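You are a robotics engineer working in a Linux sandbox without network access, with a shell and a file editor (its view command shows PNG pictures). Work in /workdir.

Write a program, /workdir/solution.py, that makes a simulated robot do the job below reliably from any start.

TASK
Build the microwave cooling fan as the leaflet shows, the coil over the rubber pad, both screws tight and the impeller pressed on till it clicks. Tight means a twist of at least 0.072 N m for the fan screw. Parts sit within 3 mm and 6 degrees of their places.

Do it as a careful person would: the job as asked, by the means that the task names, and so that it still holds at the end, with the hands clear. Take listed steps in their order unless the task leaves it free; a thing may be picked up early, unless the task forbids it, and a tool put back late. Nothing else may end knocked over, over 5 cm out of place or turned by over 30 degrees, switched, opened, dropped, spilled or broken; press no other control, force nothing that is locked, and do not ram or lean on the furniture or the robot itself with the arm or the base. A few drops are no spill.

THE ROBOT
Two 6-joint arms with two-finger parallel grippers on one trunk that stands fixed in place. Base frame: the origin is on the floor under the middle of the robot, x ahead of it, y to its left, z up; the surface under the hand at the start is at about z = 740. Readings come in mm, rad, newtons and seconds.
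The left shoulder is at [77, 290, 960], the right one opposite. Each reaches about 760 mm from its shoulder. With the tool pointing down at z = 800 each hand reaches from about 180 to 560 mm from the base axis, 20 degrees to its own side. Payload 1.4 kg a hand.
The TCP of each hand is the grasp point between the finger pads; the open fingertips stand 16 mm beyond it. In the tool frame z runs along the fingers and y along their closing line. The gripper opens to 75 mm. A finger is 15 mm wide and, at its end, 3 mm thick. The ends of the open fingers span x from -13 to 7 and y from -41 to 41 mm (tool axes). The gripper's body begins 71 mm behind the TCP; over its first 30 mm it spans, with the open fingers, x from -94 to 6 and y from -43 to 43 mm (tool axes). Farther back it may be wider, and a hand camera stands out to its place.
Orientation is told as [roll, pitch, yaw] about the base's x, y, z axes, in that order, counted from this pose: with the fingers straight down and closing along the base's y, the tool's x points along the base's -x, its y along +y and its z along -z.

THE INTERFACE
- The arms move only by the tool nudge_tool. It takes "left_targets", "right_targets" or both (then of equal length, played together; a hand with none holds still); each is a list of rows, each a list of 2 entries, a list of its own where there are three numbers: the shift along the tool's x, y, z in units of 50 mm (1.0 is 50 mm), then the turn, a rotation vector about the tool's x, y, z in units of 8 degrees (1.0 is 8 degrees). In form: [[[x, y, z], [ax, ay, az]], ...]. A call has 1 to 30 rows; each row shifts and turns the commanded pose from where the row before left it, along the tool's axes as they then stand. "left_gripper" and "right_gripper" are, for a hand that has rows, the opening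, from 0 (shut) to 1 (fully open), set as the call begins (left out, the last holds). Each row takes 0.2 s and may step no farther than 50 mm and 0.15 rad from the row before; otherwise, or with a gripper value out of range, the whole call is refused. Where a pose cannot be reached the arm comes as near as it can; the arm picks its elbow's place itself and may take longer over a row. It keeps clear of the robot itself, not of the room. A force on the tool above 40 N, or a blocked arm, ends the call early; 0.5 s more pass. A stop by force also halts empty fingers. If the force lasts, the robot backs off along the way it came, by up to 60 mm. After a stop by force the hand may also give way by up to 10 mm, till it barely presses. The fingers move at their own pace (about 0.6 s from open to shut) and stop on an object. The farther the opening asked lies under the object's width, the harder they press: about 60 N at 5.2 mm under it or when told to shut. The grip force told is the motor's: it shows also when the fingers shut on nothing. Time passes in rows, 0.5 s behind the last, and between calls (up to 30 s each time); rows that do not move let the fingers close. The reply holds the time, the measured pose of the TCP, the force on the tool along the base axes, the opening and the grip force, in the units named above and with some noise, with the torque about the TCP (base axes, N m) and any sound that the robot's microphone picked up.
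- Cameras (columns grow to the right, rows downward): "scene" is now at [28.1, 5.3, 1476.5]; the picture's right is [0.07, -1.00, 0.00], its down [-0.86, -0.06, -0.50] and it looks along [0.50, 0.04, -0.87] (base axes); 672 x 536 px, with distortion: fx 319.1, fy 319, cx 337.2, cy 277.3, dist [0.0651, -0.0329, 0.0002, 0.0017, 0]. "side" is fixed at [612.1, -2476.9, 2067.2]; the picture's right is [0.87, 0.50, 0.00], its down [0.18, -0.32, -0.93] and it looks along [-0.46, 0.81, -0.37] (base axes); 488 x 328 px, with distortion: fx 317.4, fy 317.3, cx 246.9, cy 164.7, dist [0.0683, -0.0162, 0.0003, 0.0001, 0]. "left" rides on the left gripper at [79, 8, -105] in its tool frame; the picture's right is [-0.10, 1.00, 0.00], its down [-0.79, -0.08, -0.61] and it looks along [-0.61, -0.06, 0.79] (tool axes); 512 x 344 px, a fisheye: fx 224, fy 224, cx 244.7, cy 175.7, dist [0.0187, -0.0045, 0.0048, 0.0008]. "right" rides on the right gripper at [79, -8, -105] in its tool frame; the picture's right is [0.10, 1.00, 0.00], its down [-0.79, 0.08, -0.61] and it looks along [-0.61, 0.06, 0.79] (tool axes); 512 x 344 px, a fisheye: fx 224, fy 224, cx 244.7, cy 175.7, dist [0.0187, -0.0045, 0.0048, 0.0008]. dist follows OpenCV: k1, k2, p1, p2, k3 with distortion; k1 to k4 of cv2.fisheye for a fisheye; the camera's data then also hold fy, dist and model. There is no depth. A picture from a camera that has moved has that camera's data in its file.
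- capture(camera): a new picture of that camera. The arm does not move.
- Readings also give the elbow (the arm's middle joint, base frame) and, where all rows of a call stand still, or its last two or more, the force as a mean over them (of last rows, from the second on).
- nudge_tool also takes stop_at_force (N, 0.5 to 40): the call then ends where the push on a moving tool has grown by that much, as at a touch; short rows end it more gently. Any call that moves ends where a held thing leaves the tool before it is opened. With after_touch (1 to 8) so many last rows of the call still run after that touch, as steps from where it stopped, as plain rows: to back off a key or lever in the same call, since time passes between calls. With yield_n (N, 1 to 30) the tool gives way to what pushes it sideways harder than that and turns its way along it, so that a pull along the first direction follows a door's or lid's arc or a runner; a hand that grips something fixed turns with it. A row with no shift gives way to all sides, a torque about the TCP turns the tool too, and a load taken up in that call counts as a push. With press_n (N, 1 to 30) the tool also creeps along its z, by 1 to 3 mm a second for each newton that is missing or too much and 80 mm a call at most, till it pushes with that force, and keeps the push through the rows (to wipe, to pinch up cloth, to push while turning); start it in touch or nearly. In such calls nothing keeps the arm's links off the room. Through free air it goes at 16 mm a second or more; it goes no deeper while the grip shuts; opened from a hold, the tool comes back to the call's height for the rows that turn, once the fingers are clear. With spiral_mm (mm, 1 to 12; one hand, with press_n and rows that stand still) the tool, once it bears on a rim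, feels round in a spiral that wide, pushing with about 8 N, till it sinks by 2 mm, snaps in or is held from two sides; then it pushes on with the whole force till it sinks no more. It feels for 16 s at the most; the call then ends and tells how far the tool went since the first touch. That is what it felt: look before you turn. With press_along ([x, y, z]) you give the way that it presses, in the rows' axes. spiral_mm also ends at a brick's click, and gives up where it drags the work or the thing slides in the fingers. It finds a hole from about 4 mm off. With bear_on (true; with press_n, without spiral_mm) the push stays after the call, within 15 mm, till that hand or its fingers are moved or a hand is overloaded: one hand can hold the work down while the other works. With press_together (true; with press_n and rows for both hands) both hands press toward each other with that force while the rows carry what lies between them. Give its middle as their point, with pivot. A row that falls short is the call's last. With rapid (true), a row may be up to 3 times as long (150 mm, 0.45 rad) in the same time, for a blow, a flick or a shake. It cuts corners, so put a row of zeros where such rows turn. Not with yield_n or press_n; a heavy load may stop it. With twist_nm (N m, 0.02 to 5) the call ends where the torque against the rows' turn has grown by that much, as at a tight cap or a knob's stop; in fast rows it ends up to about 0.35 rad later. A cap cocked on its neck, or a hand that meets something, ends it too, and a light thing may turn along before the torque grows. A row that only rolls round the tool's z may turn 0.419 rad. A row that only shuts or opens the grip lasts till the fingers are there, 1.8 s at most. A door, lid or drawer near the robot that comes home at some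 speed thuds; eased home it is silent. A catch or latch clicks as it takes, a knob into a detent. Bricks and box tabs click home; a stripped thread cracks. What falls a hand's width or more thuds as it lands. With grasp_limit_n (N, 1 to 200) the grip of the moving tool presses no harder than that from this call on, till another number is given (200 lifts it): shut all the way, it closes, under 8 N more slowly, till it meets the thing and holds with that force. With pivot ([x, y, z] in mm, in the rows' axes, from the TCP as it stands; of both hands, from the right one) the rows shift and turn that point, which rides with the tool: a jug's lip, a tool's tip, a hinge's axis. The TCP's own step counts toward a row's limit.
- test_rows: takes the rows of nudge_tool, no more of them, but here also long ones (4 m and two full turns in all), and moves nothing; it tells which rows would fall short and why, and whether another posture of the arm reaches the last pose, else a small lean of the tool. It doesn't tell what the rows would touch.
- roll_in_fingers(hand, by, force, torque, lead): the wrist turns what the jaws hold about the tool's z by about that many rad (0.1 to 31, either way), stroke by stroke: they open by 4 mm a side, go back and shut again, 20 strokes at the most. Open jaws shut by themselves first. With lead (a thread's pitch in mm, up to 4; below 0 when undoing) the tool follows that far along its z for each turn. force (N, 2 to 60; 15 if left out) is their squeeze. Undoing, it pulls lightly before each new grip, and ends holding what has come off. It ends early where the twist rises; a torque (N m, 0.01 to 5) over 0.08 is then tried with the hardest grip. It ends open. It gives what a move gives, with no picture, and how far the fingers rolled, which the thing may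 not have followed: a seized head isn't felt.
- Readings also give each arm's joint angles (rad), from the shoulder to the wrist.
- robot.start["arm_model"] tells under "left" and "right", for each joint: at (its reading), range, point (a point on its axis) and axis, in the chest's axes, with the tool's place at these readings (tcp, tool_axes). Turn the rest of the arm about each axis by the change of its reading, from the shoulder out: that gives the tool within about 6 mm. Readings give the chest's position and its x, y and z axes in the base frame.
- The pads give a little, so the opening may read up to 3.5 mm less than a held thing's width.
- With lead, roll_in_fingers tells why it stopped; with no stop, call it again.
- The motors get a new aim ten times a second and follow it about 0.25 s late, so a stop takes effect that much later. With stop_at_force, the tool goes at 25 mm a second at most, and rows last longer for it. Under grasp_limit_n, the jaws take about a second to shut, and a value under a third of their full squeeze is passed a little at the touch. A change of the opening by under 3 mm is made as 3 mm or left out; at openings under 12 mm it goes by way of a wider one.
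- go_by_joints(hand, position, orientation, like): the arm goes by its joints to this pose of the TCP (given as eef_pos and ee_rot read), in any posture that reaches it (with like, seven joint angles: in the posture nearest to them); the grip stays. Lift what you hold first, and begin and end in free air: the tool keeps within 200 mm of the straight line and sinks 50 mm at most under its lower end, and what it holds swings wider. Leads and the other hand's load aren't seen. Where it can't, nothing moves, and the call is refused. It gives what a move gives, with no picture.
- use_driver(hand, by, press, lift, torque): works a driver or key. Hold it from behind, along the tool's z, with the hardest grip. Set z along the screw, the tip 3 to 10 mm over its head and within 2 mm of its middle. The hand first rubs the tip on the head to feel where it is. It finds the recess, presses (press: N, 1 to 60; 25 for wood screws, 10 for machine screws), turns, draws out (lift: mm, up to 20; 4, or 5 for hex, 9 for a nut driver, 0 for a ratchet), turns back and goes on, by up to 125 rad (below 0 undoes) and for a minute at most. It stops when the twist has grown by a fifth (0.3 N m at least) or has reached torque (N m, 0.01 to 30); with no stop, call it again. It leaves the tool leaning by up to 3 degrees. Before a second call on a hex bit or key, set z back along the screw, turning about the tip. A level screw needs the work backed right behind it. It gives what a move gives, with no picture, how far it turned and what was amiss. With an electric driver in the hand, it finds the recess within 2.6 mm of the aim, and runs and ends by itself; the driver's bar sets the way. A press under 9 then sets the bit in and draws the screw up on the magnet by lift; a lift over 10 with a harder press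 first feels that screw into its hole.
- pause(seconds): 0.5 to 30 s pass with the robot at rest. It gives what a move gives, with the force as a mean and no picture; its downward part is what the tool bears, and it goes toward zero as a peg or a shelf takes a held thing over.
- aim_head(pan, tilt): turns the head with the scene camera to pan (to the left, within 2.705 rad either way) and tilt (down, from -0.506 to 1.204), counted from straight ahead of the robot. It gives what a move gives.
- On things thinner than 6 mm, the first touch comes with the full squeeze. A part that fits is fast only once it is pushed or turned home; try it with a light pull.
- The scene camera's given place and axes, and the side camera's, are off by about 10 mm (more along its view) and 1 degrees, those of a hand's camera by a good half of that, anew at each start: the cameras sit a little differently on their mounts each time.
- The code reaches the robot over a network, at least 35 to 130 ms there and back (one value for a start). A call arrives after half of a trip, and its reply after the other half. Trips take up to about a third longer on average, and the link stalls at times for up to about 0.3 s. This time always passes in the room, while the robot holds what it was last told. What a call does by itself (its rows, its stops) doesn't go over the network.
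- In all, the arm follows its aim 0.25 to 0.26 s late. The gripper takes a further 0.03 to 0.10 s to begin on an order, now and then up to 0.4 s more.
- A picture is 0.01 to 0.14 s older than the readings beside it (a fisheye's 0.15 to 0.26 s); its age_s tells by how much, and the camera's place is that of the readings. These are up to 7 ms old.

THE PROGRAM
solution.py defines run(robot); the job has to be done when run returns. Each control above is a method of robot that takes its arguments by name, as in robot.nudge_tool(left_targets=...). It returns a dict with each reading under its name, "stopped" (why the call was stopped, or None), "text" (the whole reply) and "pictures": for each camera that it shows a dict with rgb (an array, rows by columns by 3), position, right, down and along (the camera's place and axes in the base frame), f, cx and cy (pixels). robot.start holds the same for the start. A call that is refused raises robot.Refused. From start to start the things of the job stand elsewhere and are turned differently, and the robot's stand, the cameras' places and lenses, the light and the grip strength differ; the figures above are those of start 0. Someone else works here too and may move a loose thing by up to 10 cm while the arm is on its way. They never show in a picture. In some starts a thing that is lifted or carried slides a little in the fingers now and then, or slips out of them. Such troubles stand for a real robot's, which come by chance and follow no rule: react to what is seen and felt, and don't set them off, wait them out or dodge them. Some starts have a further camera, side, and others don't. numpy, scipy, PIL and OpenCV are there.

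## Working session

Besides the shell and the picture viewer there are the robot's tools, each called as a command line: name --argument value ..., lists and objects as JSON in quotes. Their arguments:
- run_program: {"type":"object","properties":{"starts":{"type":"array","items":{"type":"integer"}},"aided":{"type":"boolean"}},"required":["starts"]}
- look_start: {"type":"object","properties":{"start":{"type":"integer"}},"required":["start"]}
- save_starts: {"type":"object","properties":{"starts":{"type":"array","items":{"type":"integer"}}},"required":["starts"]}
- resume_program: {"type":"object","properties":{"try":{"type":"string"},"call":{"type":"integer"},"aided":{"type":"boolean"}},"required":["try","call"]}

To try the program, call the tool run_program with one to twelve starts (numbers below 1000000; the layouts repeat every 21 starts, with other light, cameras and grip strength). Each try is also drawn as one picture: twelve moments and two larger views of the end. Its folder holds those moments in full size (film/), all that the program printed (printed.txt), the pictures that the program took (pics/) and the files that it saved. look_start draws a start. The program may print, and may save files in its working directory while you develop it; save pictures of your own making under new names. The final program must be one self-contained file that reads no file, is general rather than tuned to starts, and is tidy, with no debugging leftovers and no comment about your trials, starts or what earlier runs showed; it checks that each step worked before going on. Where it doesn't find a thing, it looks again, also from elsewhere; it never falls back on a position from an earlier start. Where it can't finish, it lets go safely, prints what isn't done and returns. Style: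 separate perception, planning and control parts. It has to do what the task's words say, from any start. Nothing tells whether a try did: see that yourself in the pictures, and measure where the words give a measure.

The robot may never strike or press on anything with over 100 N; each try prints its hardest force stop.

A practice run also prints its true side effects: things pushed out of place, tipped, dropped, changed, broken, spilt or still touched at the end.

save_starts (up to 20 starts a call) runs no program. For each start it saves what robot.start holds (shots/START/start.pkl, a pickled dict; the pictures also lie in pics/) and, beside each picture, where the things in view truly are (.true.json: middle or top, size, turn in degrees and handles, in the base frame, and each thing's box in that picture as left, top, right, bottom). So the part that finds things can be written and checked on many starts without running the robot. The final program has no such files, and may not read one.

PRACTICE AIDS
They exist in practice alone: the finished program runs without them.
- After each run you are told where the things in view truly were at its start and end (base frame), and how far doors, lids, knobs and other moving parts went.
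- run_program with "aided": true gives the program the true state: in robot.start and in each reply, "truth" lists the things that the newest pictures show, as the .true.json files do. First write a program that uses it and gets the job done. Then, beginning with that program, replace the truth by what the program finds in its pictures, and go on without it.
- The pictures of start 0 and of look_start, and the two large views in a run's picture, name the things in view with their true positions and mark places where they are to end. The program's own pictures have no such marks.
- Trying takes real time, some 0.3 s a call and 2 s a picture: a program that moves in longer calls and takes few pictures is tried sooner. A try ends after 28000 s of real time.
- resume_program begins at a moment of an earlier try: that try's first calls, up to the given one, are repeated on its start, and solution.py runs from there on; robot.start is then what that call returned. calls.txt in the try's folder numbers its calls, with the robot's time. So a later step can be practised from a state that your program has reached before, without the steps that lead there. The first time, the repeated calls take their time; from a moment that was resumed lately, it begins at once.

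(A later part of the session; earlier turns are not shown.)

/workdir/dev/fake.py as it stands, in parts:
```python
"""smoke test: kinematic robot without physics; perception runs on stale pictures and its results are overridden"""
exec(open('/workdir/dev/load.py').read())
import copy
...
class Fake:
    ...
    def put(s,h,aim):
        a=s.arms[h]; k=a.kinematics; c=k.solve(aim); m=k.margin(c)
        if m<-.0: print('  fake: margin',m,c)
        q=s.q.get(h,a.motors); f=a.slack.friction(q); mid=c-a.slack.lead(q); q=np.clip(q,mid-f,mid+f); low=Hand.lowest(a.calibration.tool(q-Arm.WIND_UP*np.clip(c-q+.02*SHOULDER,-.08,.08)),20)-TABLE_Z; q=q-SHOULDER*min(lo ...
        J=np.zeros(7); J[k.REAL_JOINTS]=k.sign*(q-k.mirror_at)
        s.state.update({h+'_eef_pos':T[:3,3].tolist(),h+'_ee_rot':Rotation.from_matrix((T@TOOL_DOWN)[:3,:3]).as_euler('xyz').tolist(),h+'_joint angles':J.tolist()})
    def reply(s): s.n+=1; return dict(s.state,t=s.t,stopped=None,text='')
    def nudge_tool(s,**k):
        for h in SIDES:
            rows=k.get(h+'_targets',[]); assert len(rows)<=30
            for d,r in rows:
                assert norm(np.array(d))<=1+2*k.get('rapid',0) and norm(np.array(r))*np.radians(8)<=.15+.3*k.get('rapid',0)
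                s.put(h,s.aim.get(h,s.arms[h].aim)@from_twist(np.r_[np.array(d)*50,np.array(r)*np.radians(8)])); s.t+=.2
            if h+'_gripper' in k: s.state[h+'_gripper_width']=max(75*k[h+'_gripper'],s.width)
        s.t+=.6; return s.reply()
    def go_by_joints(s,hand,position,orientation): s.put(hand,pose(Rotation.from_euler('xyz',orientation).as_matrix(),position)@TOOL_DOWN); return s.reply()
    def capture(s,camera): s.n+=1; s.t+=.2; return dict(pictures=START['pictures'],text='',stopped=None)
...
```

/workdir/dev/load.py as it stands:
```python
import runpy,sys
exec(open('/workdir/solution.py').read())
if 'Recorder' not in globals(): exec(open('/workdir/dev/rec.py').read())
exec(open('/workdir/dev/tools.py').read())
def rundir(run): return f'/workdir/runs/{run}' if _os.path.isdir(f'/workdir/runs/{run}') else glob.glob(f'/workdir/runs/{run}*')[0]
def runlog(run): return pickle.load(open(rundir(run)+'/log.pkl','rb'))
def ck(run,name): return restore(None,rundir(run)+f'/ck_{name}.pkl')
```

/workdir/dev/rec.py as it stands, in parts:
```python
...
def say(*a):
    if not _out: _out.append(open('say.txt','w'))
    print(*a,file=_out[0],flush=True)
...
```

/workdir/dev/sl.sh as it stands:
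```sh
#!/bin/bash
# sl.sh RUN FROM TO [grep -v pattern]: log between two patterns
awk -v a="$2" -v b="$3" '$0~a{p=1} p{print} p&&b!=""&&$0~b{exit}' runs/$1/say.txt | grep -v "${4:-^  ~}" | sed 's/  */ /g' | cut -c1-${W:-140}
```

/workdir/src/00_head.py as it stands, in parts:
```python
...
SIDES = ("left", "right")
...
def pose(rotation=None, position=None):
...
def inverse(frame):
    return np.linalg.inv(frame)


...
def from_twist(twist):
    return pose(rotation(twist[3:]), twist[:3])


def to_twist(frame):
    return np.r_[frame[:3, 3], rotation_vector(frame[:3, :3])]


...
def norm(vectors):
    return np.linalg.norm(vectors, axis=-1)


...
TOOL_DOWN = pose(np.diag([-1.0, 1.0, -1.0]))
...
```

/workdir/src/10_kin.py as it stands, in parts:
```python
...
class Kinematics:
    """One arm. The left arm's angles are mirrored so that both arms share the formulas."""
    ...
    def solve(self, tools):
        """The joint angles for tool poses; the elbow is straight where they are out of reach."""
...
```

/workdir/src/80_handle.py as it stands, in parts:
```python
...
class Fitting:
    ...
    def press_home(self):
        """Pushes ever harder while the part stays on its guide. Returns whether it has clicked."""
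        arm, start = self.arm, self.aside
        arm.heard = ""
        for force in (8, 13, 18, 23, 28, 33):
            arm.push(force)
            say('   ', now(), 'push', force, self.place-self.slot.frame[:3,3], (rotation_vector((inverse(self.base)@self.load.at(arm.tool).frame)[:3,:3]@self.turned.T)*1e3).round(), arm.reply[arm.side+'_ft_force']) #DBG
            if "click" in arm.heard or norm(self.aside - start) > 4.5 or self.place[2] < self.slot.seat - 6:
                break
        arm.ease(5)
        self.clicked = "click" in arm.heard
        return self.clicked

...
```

```bash
cd /workdir; cat > dev/q9.py <<'EOF'
exec(open('/workdir/dev/load.py').read())
for run in sys.argv[1:]:
    calls=[int(l[l.index('[')+1:l.index(']')]) for l in open(rundir(run)+'/say.txt') if '] push' in l or ('>>' in l and 'blocked' in l)]
    st,log=runlog(run)
    for side in SIDES:
        K=Kinematics(side,st)
        def P(r): return pose(Rotation.from_euler('xyz',r[side+'_ee_rot']).as_matrix(),r[side+'_eef_pos'])@TOOL_DOWN
        aim=P(st)
        for i,(n,k,r) in enumerate(log):
            if n=='go_by_joints' and k['hand']==side: aim=pose(Rotation.from_euler('xyz',k['orientation']).as_matrix(),k['position'])@TOOL_DOWN
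            if n=='nudge_tool' and side+'_targets' in k:
                for s,t in k[side+'_targets']: aim=aim@from_twist(np.r_[np.array(s)*50,np.array(t)*np.radians(8)])
                if i+1 in calls and (r['stopped'] or r[side+'_ft_force'][2]>20):
                    ref=last if r['stopped'] else P(r)
                    print(run[-3:],i+1,len(k[side+'_targets']),'d',(aim-ref)[:3,3].round(),'%.0f'%norm((aim-ref)[:3,3]),'rot %.2f'%norm(to_twist(inverse(ref)@aim)[3:]),((K.solve(aim)-K.solve(ref))*1e3).round(),'F',r[side+'_ft_force'][2],'dt %.1f'%(r['t']-t0),'BLOCK' if r['stopped'] else '')
                if r['stopped']: aim=P(r)
                last=P(r); t0=r['t']
EOF
python dev/q9.py 025_start235 025_start238 025_start243 025_start244 025_start246 025_start248 | sed 's/  */ /g'; for s in 244 248; do echo "== $s"; W=120 dev/sl.sh 025_start$s 'PLAN impeller' 'TROUBLE' '^  ~\|wrist\|land' | grep "push\|>>\|PLAN\|depth"; done
```

```text
235 545 5 d [-47. -16. -78.] 92 rot 0.25 [ -4. 146. 72. 13. -97. 3.] F 24.5 dt 1.6 
235 546 5 d [-57. -19. -89.] 107 rot 0.29 [ -4. 164. 95. 5. -117. 5.] F 27.7 dt 1.6 
238 519 5 d [-38. -36. -79.] 95 rot 0.27 [ -2. 141. 68. 25. 127. -8.] F 23.4 dt 1.5 
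238 520 5 d [-45. -44. -90.] 109 rot 0.31 [ -4. 157. 89. 19. 153. -9.] F 28.0 dt 1.6 
238 521 5 d [ -52. -51. -109.] 131 rot 0.36 [ -4. 203. 94. 11. 181. -7.] F 5.2 dt 1.4 BLOCK
243 556 5 d [ -87. 53. -114.] 153 rot 0.46 [ -2. 178. 95. 182. -50. -9.] F 25.0 dt 1.6 
243 525 5 d [ -77. -58. -117.] 151 rot 0.44 [ -4. 155. 86. 203. 26. 2.] F 1.8 dt 2.1 BLOCK
244 587 5 d [-32. 30. -70.] 83 rot 0.23 [ -6. 137. 64. -1. -112. -4.] F 23.6 dt 1.6 
244 588 5 d [-38. 36. -80.] 96 rot 0.26 [ -6. 155. 81. -10. -136. -4.] F 28.5 dt 1.6 
244 589 5 d [-44. 43. -97.] 115 rot 0.31 [ -6. 191. 95. -26. -162. -7.] F 3.8 dt 1.9 BLOCK
244 556 5 d [ -68. -60. -110.] 142 rot 0.42 [ -8. 174. 88. 154. -96. 7.] F 24.0 dt 1.5 
244 557 5 d [ -85. -75. -128.] 171 rot 0.51 [ -8. 211. 109. 184. -116. 9.] F 2.5 dt 1.5 BLOCK
246 482 5 d [-44. -6. -54.] 70 rot 0.22 [ 1. 128. 58. 26. -42. -1.] F 23.5 dt 1.5 
246 483 5 d [-53. -9. -61.] 81 rot 0.25 [ -1. 142. 78. 22. -52. -4.] F 28.1 dt 1.6 
246 484 5 d [-61. -10. -72.] 95 rot 0.28 [ -1. 172. 91. 13. -60. -4.] F 33.1 dt 1.5 
248 484 5 d [ -75. -70. -116.] 155 rot 0.47 [ 0. 181. 92. 191. -23. -10.] F 5.4 dt 2.1 BLOCK
== 244
[535] PLAN impeller right cost 1.9 [605.07 -55.81 753.69] tilt 0.60 0.60 J6 0.2 0.6 bend 0.86 0.77 grip 22.6
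 >> [536] nudge_tool stops so far: 1, the hardest at 40 N
 >> [537] nudge_tool stops so far: 1, the hardest at 40 N
 >> [539] nudge_tool stops so far: 1, the hardest at 40 N
 >> [541] nudge_tool stops so far: 1, the hardest at 40 N
 >> [542] nudge_tool stops so far: 1, the hardest at 40 N
 >> [543] nudge_tool stops so far: 1, the hardest at 40 N
 >> [544] nudge_tool stops so far: 1, the hardest at 40 N
 >> [546] nudge_tool stops so far: 1, the hardest at 40 N
 >> [548] nudge_tool stops so far: 1, the hardest at 40 N
 >> [549] nudge_tool stops so far: 1, the hardest at 40 N
 >> [550] nudge_tool stops so far: 1, the hardest at 40 N
 [550] trim miss 0.46 probe 0.0 dip depth -1.5 [-0.74 -0.53]
 >> [551] nudge_tool stops so far: 1, the hardest at 40 N
 [551] rub depth -1.6 [-2.25 -1.46]
 >> [553] nudge_tool stops so far: 1, the hardest at 40 N
 [553] push 8 [-1.55 -0.22 11.1 ] [ 1. 17. 27.] [1.4, 2.5, 10.7]
 >> [554] nudge_tool stops so far: 1, the hardest at 40 N
 [554] push 13 [-1.54 -0.29 11.04] [ 1. 17. 27.] [-0.8, -0.7, 15.8]
 >> [555] nudge_tool stops so far: 1, the hardest at 40 N
 [555] push 18 [-1.52 2.26 9.12] [12. 17. 29.] [-0.8, 0.1, 19.7]
 >> [556] nudge_tool stops so far: 1, the hardest at 40 N
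 [556] push 23 [-1.4 4.18 5.83] [22. 17. 29.] [-2.4, -0.6, 24.0]
 >> [557] nudge_tool stops so far: 2, the hardest at 40 N | stopped in row 5 (right hand): the arm was blocked; the comm
== 248
[463] PLAN impeller right cost 1.5 [ 566.78 -121.92 752.85] tilt 0.50 0.50 J6 0.1 0.3 bend 1.17 0.72 grip 22.6
 [479] trim miss 0.41 probe 0.0 dip depth 6.7 [-0.48 -0.97]
 [481] push 8 [-0.75 -0.54 2.61] [ 18. 14. -119.] [-0.7, -0.5, 8.6]
 [482] push 13 [-1.18 -1.12 1.61] [ 16. 16. -119.] [-0.2, -0.6, 14.6]
 [483] push 18 [-2.05 -1.89 -0.12] [ 11. 20. -118.] [-2.6, -2.5, 18.6]
 >> [484] nudge_tool heard: snap | stops so far: 1 | stopped in row 5 (right hand): the arm was blocked; the commanded p
```

```bash
cd /workdir; sed -i 's/if extra and name!=.capture.:/extra=[l for l in extra if not l.startswith("stops so far")]\n            if extra and name!="capture":/' dev/rec.py; echo == 245; head -40 runs/025_start245/say.txt | sed 's/  */ /g' | cut -c1-150 | grep -v "wrist\|truth"; echo == 249;  grep "PLAN\|TROUBLE" runs/025_start249/say.txt | sed 's/  */ /g' | cut -c1-130 | sed -n 7,16p
```

```text
== 245
CHECKPOINT 0 call 69 t 129.9 cpu 19
missing ['stator', 'rotor', 'spacer', 'grommet']
[69] PLAN drag spacer left cost -0.2 [658.79 4.17 745.11] tilt 0.60
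 ~ [72] resight spacer q0.18 n74 d [-9.7 4.1 -0. ] [0 0 0] colour 0.57
 ~ [72] resight spacer q0.64 n75 d [-13.9 3.6 0. ] [0 0 0] colour 0.86
CHECKPOINT g call 72 t 154.7 cpu 20
[93] TROUBLE no grommet lies within reach
[118] TROUBLE no grommet lies within reach
[142] TROUBLE no grommet lies within reach
[167] TROUBLE no grommet lies within reach
[191] PLAN grommet left relay grommet cost 1.9 [287.73 494.68 745.21] tilt 0.00 0.00 J6 1.5 0.8 bend 1.97 0.96 grip 18
 ~ [194] resight grommet q0.21 n87 d [-4.1 -4.6 -0. ] [0 0 0] colour 0.57
 ~ [194] resight grommet q0.24 n87 d [-5.6 -2.4 0. ] [0 0 0] colour 0.60
 land [195] [-2.53 -2.43 -0.65] bend 2.00
 land [197] [3.44 1.46 2.13] bend 1.99
 ~ [198] resight grommet q0.20 n86 d [ 1.4 -4. -0. ] [0 0 0] colour 0.56
 [202] contact above -5.2
 ~ [202] resight grommet q0.18 n86 d [-4.5 -4.9 0. ] [0 0 0] colour 0.62
 [202] in hand error [-4.59 3.81 0.25]
 land [204] [-3.42 -1.9 -1.43] bend 2.01
 land [206] [3.94 0.99 3.4 ] bend 1.98
 land [208] [-1.72 -2.26 -1.68] bend 2.00
 ~ [209] resight grommet q0.20 n87 d [-1.9 -4.2 -0. ] [0 0 0] colour 0.62
 [213] contact above -0.0
 ~ [213] resight grommet q0.21 n86 d [-3.5 -2.5 0.1] [0 0 0] colour 0.66
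 [213] in hand error [-0.55 -8.75 0.33]
 land [215] [-4.43 -2.59 1.6 ] bend 2.04
 land [217] [2.36 1.13 1.47] bend 2.02
 ~ [218] resight grommet q0.20 n86 d [ 4.5 1.1 -0. ] [0 0 0] colour 0.53
 [221] contact above 6.8
== 249
[231] PLAN stator left relay stator cost 3.5 [432.28 243.21 753.34] tilt 0.03 0.03 J6 0.2 -1.6 bend 1.31 1.45 grip 59
[244] PLAN stator left relay stator cost 3.5 [435.22 128.82 754.61] tilt 0.00 0.00 J6 1.3 1.1 bend 1.38 1.34 grip 59
[258] PLAN stator left relay stator cost 3.5 [442.97 155.66 754.61] tilt 0.00 0.00 J6 1.1 1.1 bend 1.35 1.34 grip 59
[271] PLAN stator left relay stator cost 3.5 [443.29 155.21 754.61] tilt 0.00 0.00 J6 1.1 1.1 bend 1.35 1.34 grip 59
[284] PLAN stator left relay stator cost 3.5 [443.25 157.73 754.61] tilt 0.00 0.00 J6 1.1 1.1 bend 1.36 1.34 grip 59
[297] PLAN stator left relay stator cost 3.5 [443.31 156.4 754.61] tilt 0.00 0.00 J6 1.1 1.1 bend 1.35 1.34 grip 59
[310] PLAN stator left relay stator cost 3.5 [442.63 155.43 754.61] tilt 0.00 0.00 J6 1.1 1.1 bend 1.35 1.34 grip 59
[323] PLAN stator left relay stator cost 3.5 [442.38 155.61 754.61] tilt 0.00 0.00 J6 1.1 1.1 bend 1.36 1.34 grip 59
[336] TROUBLE the stator could not be taken up
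[339] PLAN stator left relay stator cost 3.6 [442.95 154.17 754.61] tilt 0.30 0.30 J6 -1.7 -1.4 bend 1.60 1.40 grip 59
```

```bash
cd /workdir; echo == 242; W=150 dev/sl.sh 025_start242 'PLAN rotor' 'does not go onto' 'wrist\|land\|~.*base\|truth' | head -60
```

```text
== 242
[188] PLAN rotor left cost 0.9 [213.61 308.57 781.03] tilt 0.20 0.20 J6 -0.9 -1.6 bend 2.35 1.77 grip 6
 ~ [191] resight rotor q0.44 n216 d [ 0.5 2.1 -1.7] [-1 1 0] colour 0.75
 ~ [193] resight rotor q0.46 n215 d [0. 0.4 0.1] [ 6 -2 0] colour 0.65
 [193] in hand error [-0.71 -0.7 0.86]
 [194] closed 4.8 50.5 N [-13.36 0. 71.51]
 [195] lifted 4.8 50.7 N 
 ~ [197] held rotor q0.28 n135 d [1.2 0.3 0.4] [-4 22 -1] [-12.13 0.34 71.89]
 ~ [197] built flat bridge q0.38 n94 d [-0. 0.1 0. ] [0 0 5] colour 0.81
 [197] look: off entry [ 0.05 -4.19 64.37] turn [-9. 12. -1.] open 4.8 
 ~ [203] held rotor q0.21 n137 d [ 0.2 -0.4 -0.2] [5 2 1] [-11.97 -0.04 71.73]
 ~ [203] built flat bridge q0.43 n42 d [0.1 0.1 0. ] [0 0 2] colour 0.71
 [203] look: off entry [-1.02 -3.69 10.25] turn [-42. -4. -7.] open 4.8 
 [207] trim miss 4.48 probe 0.0 dip depth -9.6 [ -4.16 -17.53]
 [208] rub depth -9.1 [ -5.17 -22.53]
 ~ [209] held rotor q0.24 n136 d [ 0.5 0.1 -0. ] [-1 9 0] [-11.49 0.06 71.68]
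 ~ [209] built flat bridge q0.37 n24 d [ 0.1 -0.1 -0. ] [0 0 0] colour 0.75
 [209] look: off entry [ -5.11 -23.58 9.46] turn [-78. 132. 257.] open 4.8 
 ~ [217] held rotor q0.33 n140 d [ 1.1 -0. 0.8] [ 1 19 0] [-10.36 0.03 72.51]
 ~ [217] built flat bridge q0.45 n30 d [0. 0.1 0. ] [ 0 0 -5] colour 0.77
 [217] look: off entry [-4.42 -9.88 10.19] turn [-76. 29. -7.] open 4.8 
 [221] trim miss 8.72 probe 0.0 dip depth -8.3 [ -7.13 -22.73]
 [222] rub depth -7.9 [ -8.06 -25.66]
 ~ [223] held rotor q0.19 n140 d [ 0.5 -0.1 -0.2] [1 8 0] [-9.87 -0.05 72.29]
 ~ [223] built flat bridge q0.33 n25 d [ 0.1 -0.1 -0. ] [ 0 0 -2] colour 0.70
 [223] look: off entry [ -8.36 -26.8 8.67] turn [-115. 132. 171.] open 4.8 
 ~ [231] held rotor q0.36 n140 d [ 0.6 -0.1 -0.2] [ 1 10 0] [-9.27 -0.11 72.06]
 ~ [231] built flat bridge q0.39 n33 d [-0. -0. -0.] [ 0 0 -2] colour 0.79
 [231] look: off entry [ -4.43 -11.44 10.26] turn [-79. 44. -10.] open 4.8 
 [235] trim miss 10.76 probe 1.3 dip depth -8.3 [ -7.24 -23.62]
 [236] rub depth -7.9 [ -8.42 -25.79]
 ~ [237] held rotor q0.22 n139 d [-1.1 0.1 -0. ] [ -1 -18 0] [-10.39 -0.04 72.03]
 ~ [237] built flat bridge q0.38 n27 d [ 0.1 -0.1 -0. ] [0 0 1] colour 0.71
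 [237] look: off entry [ -8.63 -24.86 8.15] turn [-98. 110. 126.] open 4.8 
 ~ [245] held rotor q0.36 n140 d [0.5 0.1 0.4] [-1 8 0] [-9.91 0.06 72.42]
 ~ [245] built flat bridge q0.48 n29 d [0.1 0.1 0. ] [ 0 0 -11] colour 0.75
 [245] look: off entry [ -5.62 -11.8 10.27] turn [-83. 43. -8.] open 4.8 
 [249] trim miss 7.10 probe -1.3 dip depth -7.0 [ -7.44 -22.04]
 [250] rub depth -6.9 [ -8. -23.58]
 ~ [251] held rotor q0.23 n141 d [-0.8 0.2 0. ] [ -2 -13 0] [-10.7 0.23 72.47]
 ~ [251] built flat bridge q0.33 n27 d [ 0.1 -0.1 -0. ] [ 0 0 -1] colour 0.68
 [251] look: off entry [ -8.51 -23.73 6.89] turn [-95. 121. 127.] open 4.8 
 ~ [259] held rotor q0.35 n141 d [0.7 0. 0.1] [ 0 12 0] [-9.97 0.24 72.54]
 ~ [259] built flat bridge q0.50 n27 d [0.1 0. 0. ] [ 0 0 -9] colour 0.76
 [259] look: off entry [ -5.57 -11.56 8.58] turn [-85. 46. -5.] open 4.8 
 [263] trim miss 12.69 probe 2.4 dip depth -6.6 [ -7.4 -20.44]
 [264] rub depth -6.0 [ -9.07 -25.6 ]
 ~ [265] held rotor q0.18 n141 d [ 0.7 -0. -0.1] [ 0 12 0] [-9.23 0.21 72.47]
 ~ [265] built flat bridge q0.33 n25 d [ 0. -0.1 -0. ] [0 0 0] colour 0.71
 [265] look: off entry [ -9.09 -26.5 6.78] turn [-130. 142. 148.] open 4.8 
 ~ [272] held rotor q0.25 n141 d [-0.6 0. 0.2] [ 0 -11 0] [-9.87 0.23 72.71]
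 ~ [272] built flat bridge q0.52 n33 d [0.1 0.1 0. ] [ 0 0 -3] colour 0.76
 [272] look: off entry [-3.04 -7.32 6.4 ] turn [-50. 26. -8.] open 4.8 
 [276] trim miss 4.83 probe -2.4 dip depth -6.1 [ -4.97 -13.8 ]
 [277] rub depth -5.6 [ -6.27 -18.39]
 ~ [278] held rotor q0.29 n142 d [-0.7 0.4 -0. ] [ -5 -10 -1] [-10.56 0.62 72.66]
 ~ [278] built flat bridge q0.35 n24 d [ 0. -0.1 -0. ] [0 0 6] colour 0.69
 [278] look: off entry [ -7.35 -18.01 6.03] turn [-82. 95. 85.] open 4.8 
 ~ [285] held rotor q0.26 n141 d [-0.9 0. 0.4] [ 0 -16 0] [-11.48 0.64 73.02]
 ~ [285] built flat bridge q0.48 n41 d [ 0.1 0. -0. ] [ 0 0 -2] colour 0.70
 [285] look: off entry [-1.46 -3.31 4.99] turn [-41. 17. -3.] open 4.8 
```

```bash
cd /workdir; ls; wc -l src/*.py; cat build.sh; cat dev/r5.py; cat dev/r6.py
```

```text
build.sh
c1.pkl
c2.pkl
c3.pkl
claims
dev
dims.pkl
finger.pkl
imp.pkl
lay.py
mont.py
obs.pkl
pics
runs
shots
solution.py
src
src_024
start0
store
t.py
v
   156 src/00_head.py
   103 src/10_kin.py
   131 src/20_shapes.py
    69 src/22_hand.py
   216 src/24_parts.py
   253 src/30_picture.py
   141 src/35_map.py
   108 src/40_calib.py
   292 src/45_bench.py
   375 src/50_plan.py
    69 src/55_swing.py
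   313 src/60_arm.py
   127 src/70_scout.py
   233 src/80_handle.py
   157 src/85_screw.py
   139 src/90_job.py
  2882 total
#!/bin/bash
# build.sh [dev files...]: concatenates the sources
rm -rf claims; mkdir claims
cat src/*.py "$@" > solution.py; python -c "import solution"
import resource as _resource, traceback as _tb
_run, _persist, _survey = run, persist, survey
def survey(crew):
    CREW.append(crew); _survey(crew); checkpoint(ROBOT[0],'0',crew); say('missing',[p.name for p in Bench.SEARCH_ORDER if crew.bench.missing(p)])
def persist(crew, step, *a):
    _persist(crew, step, *a); report(ROBOT[0]); checkpoint(ROBOT[0],str(LEAFLET.index(a[0])+1)+'t'*(step is tighten) if a else 'g',crew)
CREW=[]
def run(robot):
    robot=Recorder(robot); ROBOT.append(robot)
    try: _run(robot)
    except Exception: say('CRASH',_tb.format_exc()); print('CRASH')
    finally:
        say('END rss %d MB'%(_resource.getrusage(0).ru_maxrss/1024)); report(robot); robot.save()
        if CREW: checkpoint(robot,'end',CREW[0])

def tighten(crew, slot): pass
_list_steps=list_steps
def list_steps(): return [s for s in _list_steps() if s[1] is fill]
CAP[0]=1000
```

```bash
cd /workdir; cat src/80_handle.py
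```

```text
# ======================================================================
# Control: handling the parts
# ======================================================================

SOFT_SQUEEZE = 10.0
GAP = 5.0


def hover(crew, grasp):
    """Brings the fingers over a thing. Returns whether it lies as planned for."""
    arm, thing, planned = grasp.arm, grasp.thing, grasp.thing.frame
    crew.approach(arm, raised(arm.calibration, grasp.tool, PICK_HOVER), grasp.opening)
    if not crew.bench.follow(thing, arm.photograph(), (9, 24)):
        raise Gone(thing)
    change = to_twist(inverse(planned) @ thing.frame)
    return norm(change[3:]) < 0.2 and norm(change[:3]) < 13


def drag(grasp, goal):
    """Sets the shut fingers down behind a thing, and pulls it along the table to the goal."""
    arm, thing, tip = grasp.arm, grasp.thing, Hand.TIP * UP
    pull = (goal - thing.frame)[:3, 3] * (1, 1, 0)
    arm.land(arm.hover_for(grasp.tool, 14), tolerance=5)
    arm.dip(tip, apply(grasp.tool, tip)[2], 6.0)
    arm.ease()
    arm.glide(moved(arm.tool, pull), speed=40, free=False)
    thing.frame = moved(thing.frame, 0.9 * pull)
    arm.ease()
    arm.rise(PICK_HOVER)


def pick(bench, grasp):
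    """Takes up the thing under the fingers."""
    arm, thing = grasp.arm, grasp.thing
    for attempt in range(3):
        in_hand = close_in(bench, grasp)
        error = apply(in_hand, grasp.grip.point) - apply(grasp.in_hand, grasp.grip.point)
        say('   ', now(), 'in hand error', error) #DBG
        if norm(error * (1, 0.6, 0.6)) < 2.0 + 0.8 * attempt:
            break
        arm.rise(16)
    else:
        raise Failed(f"the fingers do not come down round the {thing.part.name}")
    arm.grip(0, grasp_limit_n=SOFT_SQUEEZE if thing.part.soft else 200)
    load = Load(thing.part, grasp.grip, grasp.grip.squared(in_hand), thing.frame)
    say('   ', now(), 'closed %.1f %.1f N'%(arm.opening, arm.squeeze), load.in_hand[:3,3]) #DBG
    if not load.least_opening < arm.opening < grasp.grip.width + 1.5 + 12 * bool(grasp.askew):
        raise Failed(f"the fingers did not get hold of the {thing.part.name}")
    bench.remove(thing)
    arm.take(load)
    arm.rise(PICK_HOVER - 6)
    say('   ', now(), 'lifted %.1f %.1f N'%(arm.opening, arm.squeeze), screws(arm.robot, 752)) #DBG
    if thing.part is SCREW:
        load.settle_screw(arm.photograph())


def close_in(bench, grasp):
    """Brings the open fingers down round a thing. Returns its pose in the tool's frame."""
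    arm, thing = grasp.arm, grasp.thing
    arm.land(arm.hover_for(grasp.tool, GAP * grasp.on_table))
    bench.follow(thing, arm.photograph())
    if arm.trim(grasp.tool, Hand.PAD, 1.0, level=not grasp.on_table) > 4 or not grasp.on_table:
        return inverse(arm.tool) @ thing.frame
    arm.dip(Hand.PAD, apply(grasp.tool, Hand.PAD)[2], 9.0)
    picture = arm.photograph()
    above = arm.lowest - Hand.lowest(grasp.tool, arm.opening)
    say('   ', now(), 'contact above %.1f'%above) #DBG
    if abs(above) < 6:
        lesson = np.clip(0.65 * above, -2, 2)
        thing.frame = moved(along_ray(thing.frame, picture.camera[:3, 3], above), -lesson * UP)
        arm.calibration.lower(lesson)
    bench.follow(thing, picture)
    return inverse(arm.tool) @ thing.frame


def set_down(crew, arm, frame):
    """Puts the load on the table in this pose."""
    load = arm.load
    crew.approach(arm, moved(frame @ inverse(load.in_hand), PLACE_HOVER * UP))
    load.resight(arm.photograph())
    arm.glide(moved(frame @ inverse(load.in_hand), 1.0 * UP), speed=60, press=6.0)
    thing = load.at(arm.tool)
    thing.frame = moved(frame, (thing.frame - frame)[:3, 3] * (1, 1, 0))
    arm.ease()
    arm.release(arm.opening + 18)
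    crew.bench.loose.append(thing)
    arm.rise(PICK_HOVER)


class Fitting:
    """Brings the load of an arm onto its guide, and down to its seat."""

    PRESS = 13.0
    # A picture tells distance poorly, so later tries aim this far beyond the guide or short of it.
    PROBES = (0.0, 0.0, 1.3, -1.3, 2.4, -2.4, 0.0)

    def __init__(self, crew, arm, slot, goal):
        self.crew, self.bench, self.arm, self.slot, self.load = crew, crew.bench, arm, slot, arm.load
        self.base = self.bench.base.frame
        self.turned = (inverse(self.base) @ goal)[:3, :3]
        # Depths under the guide's top: down to the first the part may still rest on it, from the second it is surely in.
        self.resting, self.sunk = (2.0, 6.0) if slot.part is SCREW else (4.5, 4.5)
        self.clicked = False

    def tool_for(self, point):
        """The hand's pose that has the part's origin at this point of the base's frame."""
        return self.base @ pose(self.turned, point) @ inverse(self.load.in_hand)

    @property
    def place(self):
        """Where the part's origin is in the base's frame."""
        return (inverse(self.base) @ self.arm.tool @ self.load.in_hand)[:3, 3]

    @property
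    def depth(self):
        return self.slot.entry - self.place[2]

    @property
    def aside(self):
        """How far the part is off its guide's axis."""
        return (self.place - self.bench.entry(self.slot)) * (1, 1, 0)

    def look(self):
        picture = self.arm.photograph()
        self.load.resight(picture)
        held = self.load.at(picture.tool)
        self.base = self.bench.sight_base(picture, held)
        if self.base is None:
            raise Gone(self.bench.base)
        for thing in self.bench.built:
            if thing.part is self.slot.guide:
                self.bench.sight_built(picture, self.base, thing, held)
        say('   ', now(), 'look: off entry', self.place-self.bench.entry(self.slot), 'turn', (rotation_vector((inverse(self.base)@held.frame)[:3,:3]@self.turned.T)*1e3).round(), 'open %.1f'%self.arm.opening, screws(self.arm.robot)) #DBG
        return picture

    def line_of_sight(self, picture):
        """From the camera to the part, in the base's frame."""
        return unit(self.place - apply(inverse(self.base), picture.camera[:3, 3]))

    def come_over(self):
        """Brings the part over the assembly."""
        self.crew.approach(self.arm, self.tool_for(self.bench.entry(self.slot) * (1, 1, 0) + (self.bench.top + PLACE_HOVER) * UP))
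        self.look()

    def touch_down(self, probe):
        """Lowers the part onto its guide as exactly as may be, and rubs it about if it does not sink."""
        arm, entry = self.arm, self.bench.entry(self.slot)
        over = [self.tool_for(entry * (1, 1, 0) + (self.place[2] - 10) * UP)] * bool(self.depth < -32)
        arm.land(*over, arm.hover_for(self.tool_for(entry), GAP), speed=60)
        beyond = unit(self.line_of_sight(self.look()) * (1, 1, 0))
        goal, origin = self.tool_for(self.bench.entry(self.slot) + probe * beyond), self.load.in_hand[:3, 3]
        miss = arm.trim(goal, origin, 0.35, span=POST_X * self.slot.part.keyed)
        arm.dip(origin, apply(goal, origin)[2], self.PRESS)
        say('   ', now(), 'trim miss %.2f probe %.1f dip depth %.1f'%(miss, probe, self.depth), self.aside[:2]) #DBG
        if self.depth < self.sunk:
            arm.rub()
            say('   ', now(), 'rub depth %.1f'%self.depth, self.aside[:2]) #DBG
        if self.resting < self.depth < self.sunk:
            arm.dip(origin, apply(arm.tool, origin)[2], self.PRESS)
            arm.rub()
            say('   ', now(), 'rub again depth %.1f'%self.depth, self.aside[:2]) #DBG

    def learn_from_touch(self, picture):
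        """The part rests on its guide, so an error in height tells that it is nearer or farther than thought."""
        steepness = self.line_of_sight(picture)[2] ** 2
        rise = self.depth * steepness / (steepness + 0.12)
        self.load.in_hand = inverse(self.arm.tool) @ along_ray(self.load.at(self.arm.tool).frame, picture.camera[:3, 3], rise)

    def engage(self):
        """Feels for the guide, again and again till the part sinks onto it."""
        slot = self.slot
        for probe in self.PROBES:
            self.touch_down(probe)
            picture = self.look()
            if self.depth > self.sunk and slot.part is SCREW and not self.load.tip_is_hidden(picture):
                raise Failed("the screw has passed beside its hole")
            if self.depth > self.sunk and norm(self.aside) < 5.5 or slot.part is IMPELLER and self.press_home():
                return
            if abs(self.depth) < self.resting:
                self.learn_from_touch(picture)
            elif self.depth > 0:
                self.sunk = max(self.sunk - 0.6, 4.2)
            self.arm.rise(13 + max(self.depth, 0))
        raise Failed(f"the {slot.part.name} does not go onto the {slot.guide.name}")

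    def press_home(self):
        """Pushes ever harder while the part stays on its guide. Returns whether it has clicked."""
        arm, start = self.arm, self.aside
        arm.heard = ""
        for force in (8, 13, 18, 23, 28, 33):
            arm.push(force)
            say('   ', now(), 'push', force, self.place-self.slot.frame[:3,3], (rotation_vector((inverse(self.base)@self.load.at(arm.tool).frame)[:3,:3]@self.turned.T)*1e3).round(), arm.reply[arm.side+'_ft_force']) #DBG
            if "click" in arm.heard or norm(self.aside - start) > 4.5 or self.place[2] < self.slot.seat - 6:
                break
        arm.ease(5)
        self.clicked = "click" in arm.heard
        return self.clicked

    def seat(self):
        """Slides the part down its guide, shaking it free where it sticks. Returns whether it is home or will drop there."""
        arm, slot = self.arm, self.slot
        if slot.part is IMPELLER:
            return self.clicked or self.press_home()
        if slot.part is SCREW:
            return True
        arm.glide(self.tool_for(slot.frame[:3, 3] + self.aside - np.clip(self.aside, -1, 1) + UP), speed=50, press=7.0)
        for attempt in range(4):
            say('   ', now(), 'seat', self.place-slot.frame[:3,3], arm.reply[arm.side+'_ft_force']) #DBG
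            if self.place[2] < slot.seat + (1.0 if slot.part is BLUE_BRIDGE else 4.0):
                return True
            arm.rub()
            arm.push(6.0 + 3 * attempt)
        arm.ease()
        self.look()
        return self.place[2] < slot.seat + (10.0 if slot.part in (GROMMET, SPACER, COLLAR) else 3.5)

    def let_go(self):
        arm = self.arm
        self.look() #DBG
        arm.ease()
        self.bench.built.append(Thing(self.slot.part, self.slot.frame @ pose(self.turned if self.slot.part is IMPELLER else None)))
        arm.release(self.load.grip.width + RELEASE_ROOM)
        arm.rise(max(TABLE_Z + self.bench.top + 12 - arm.lowest, 25))

    def run(self):
        self.come_over()
        self.engage()
        if not self.seat():
            raise Failed(f"the {self.slot.part.name} does not go home")
        self.let_go()
        self.crew.confirm_last_built([self.arm.photograph()])
```

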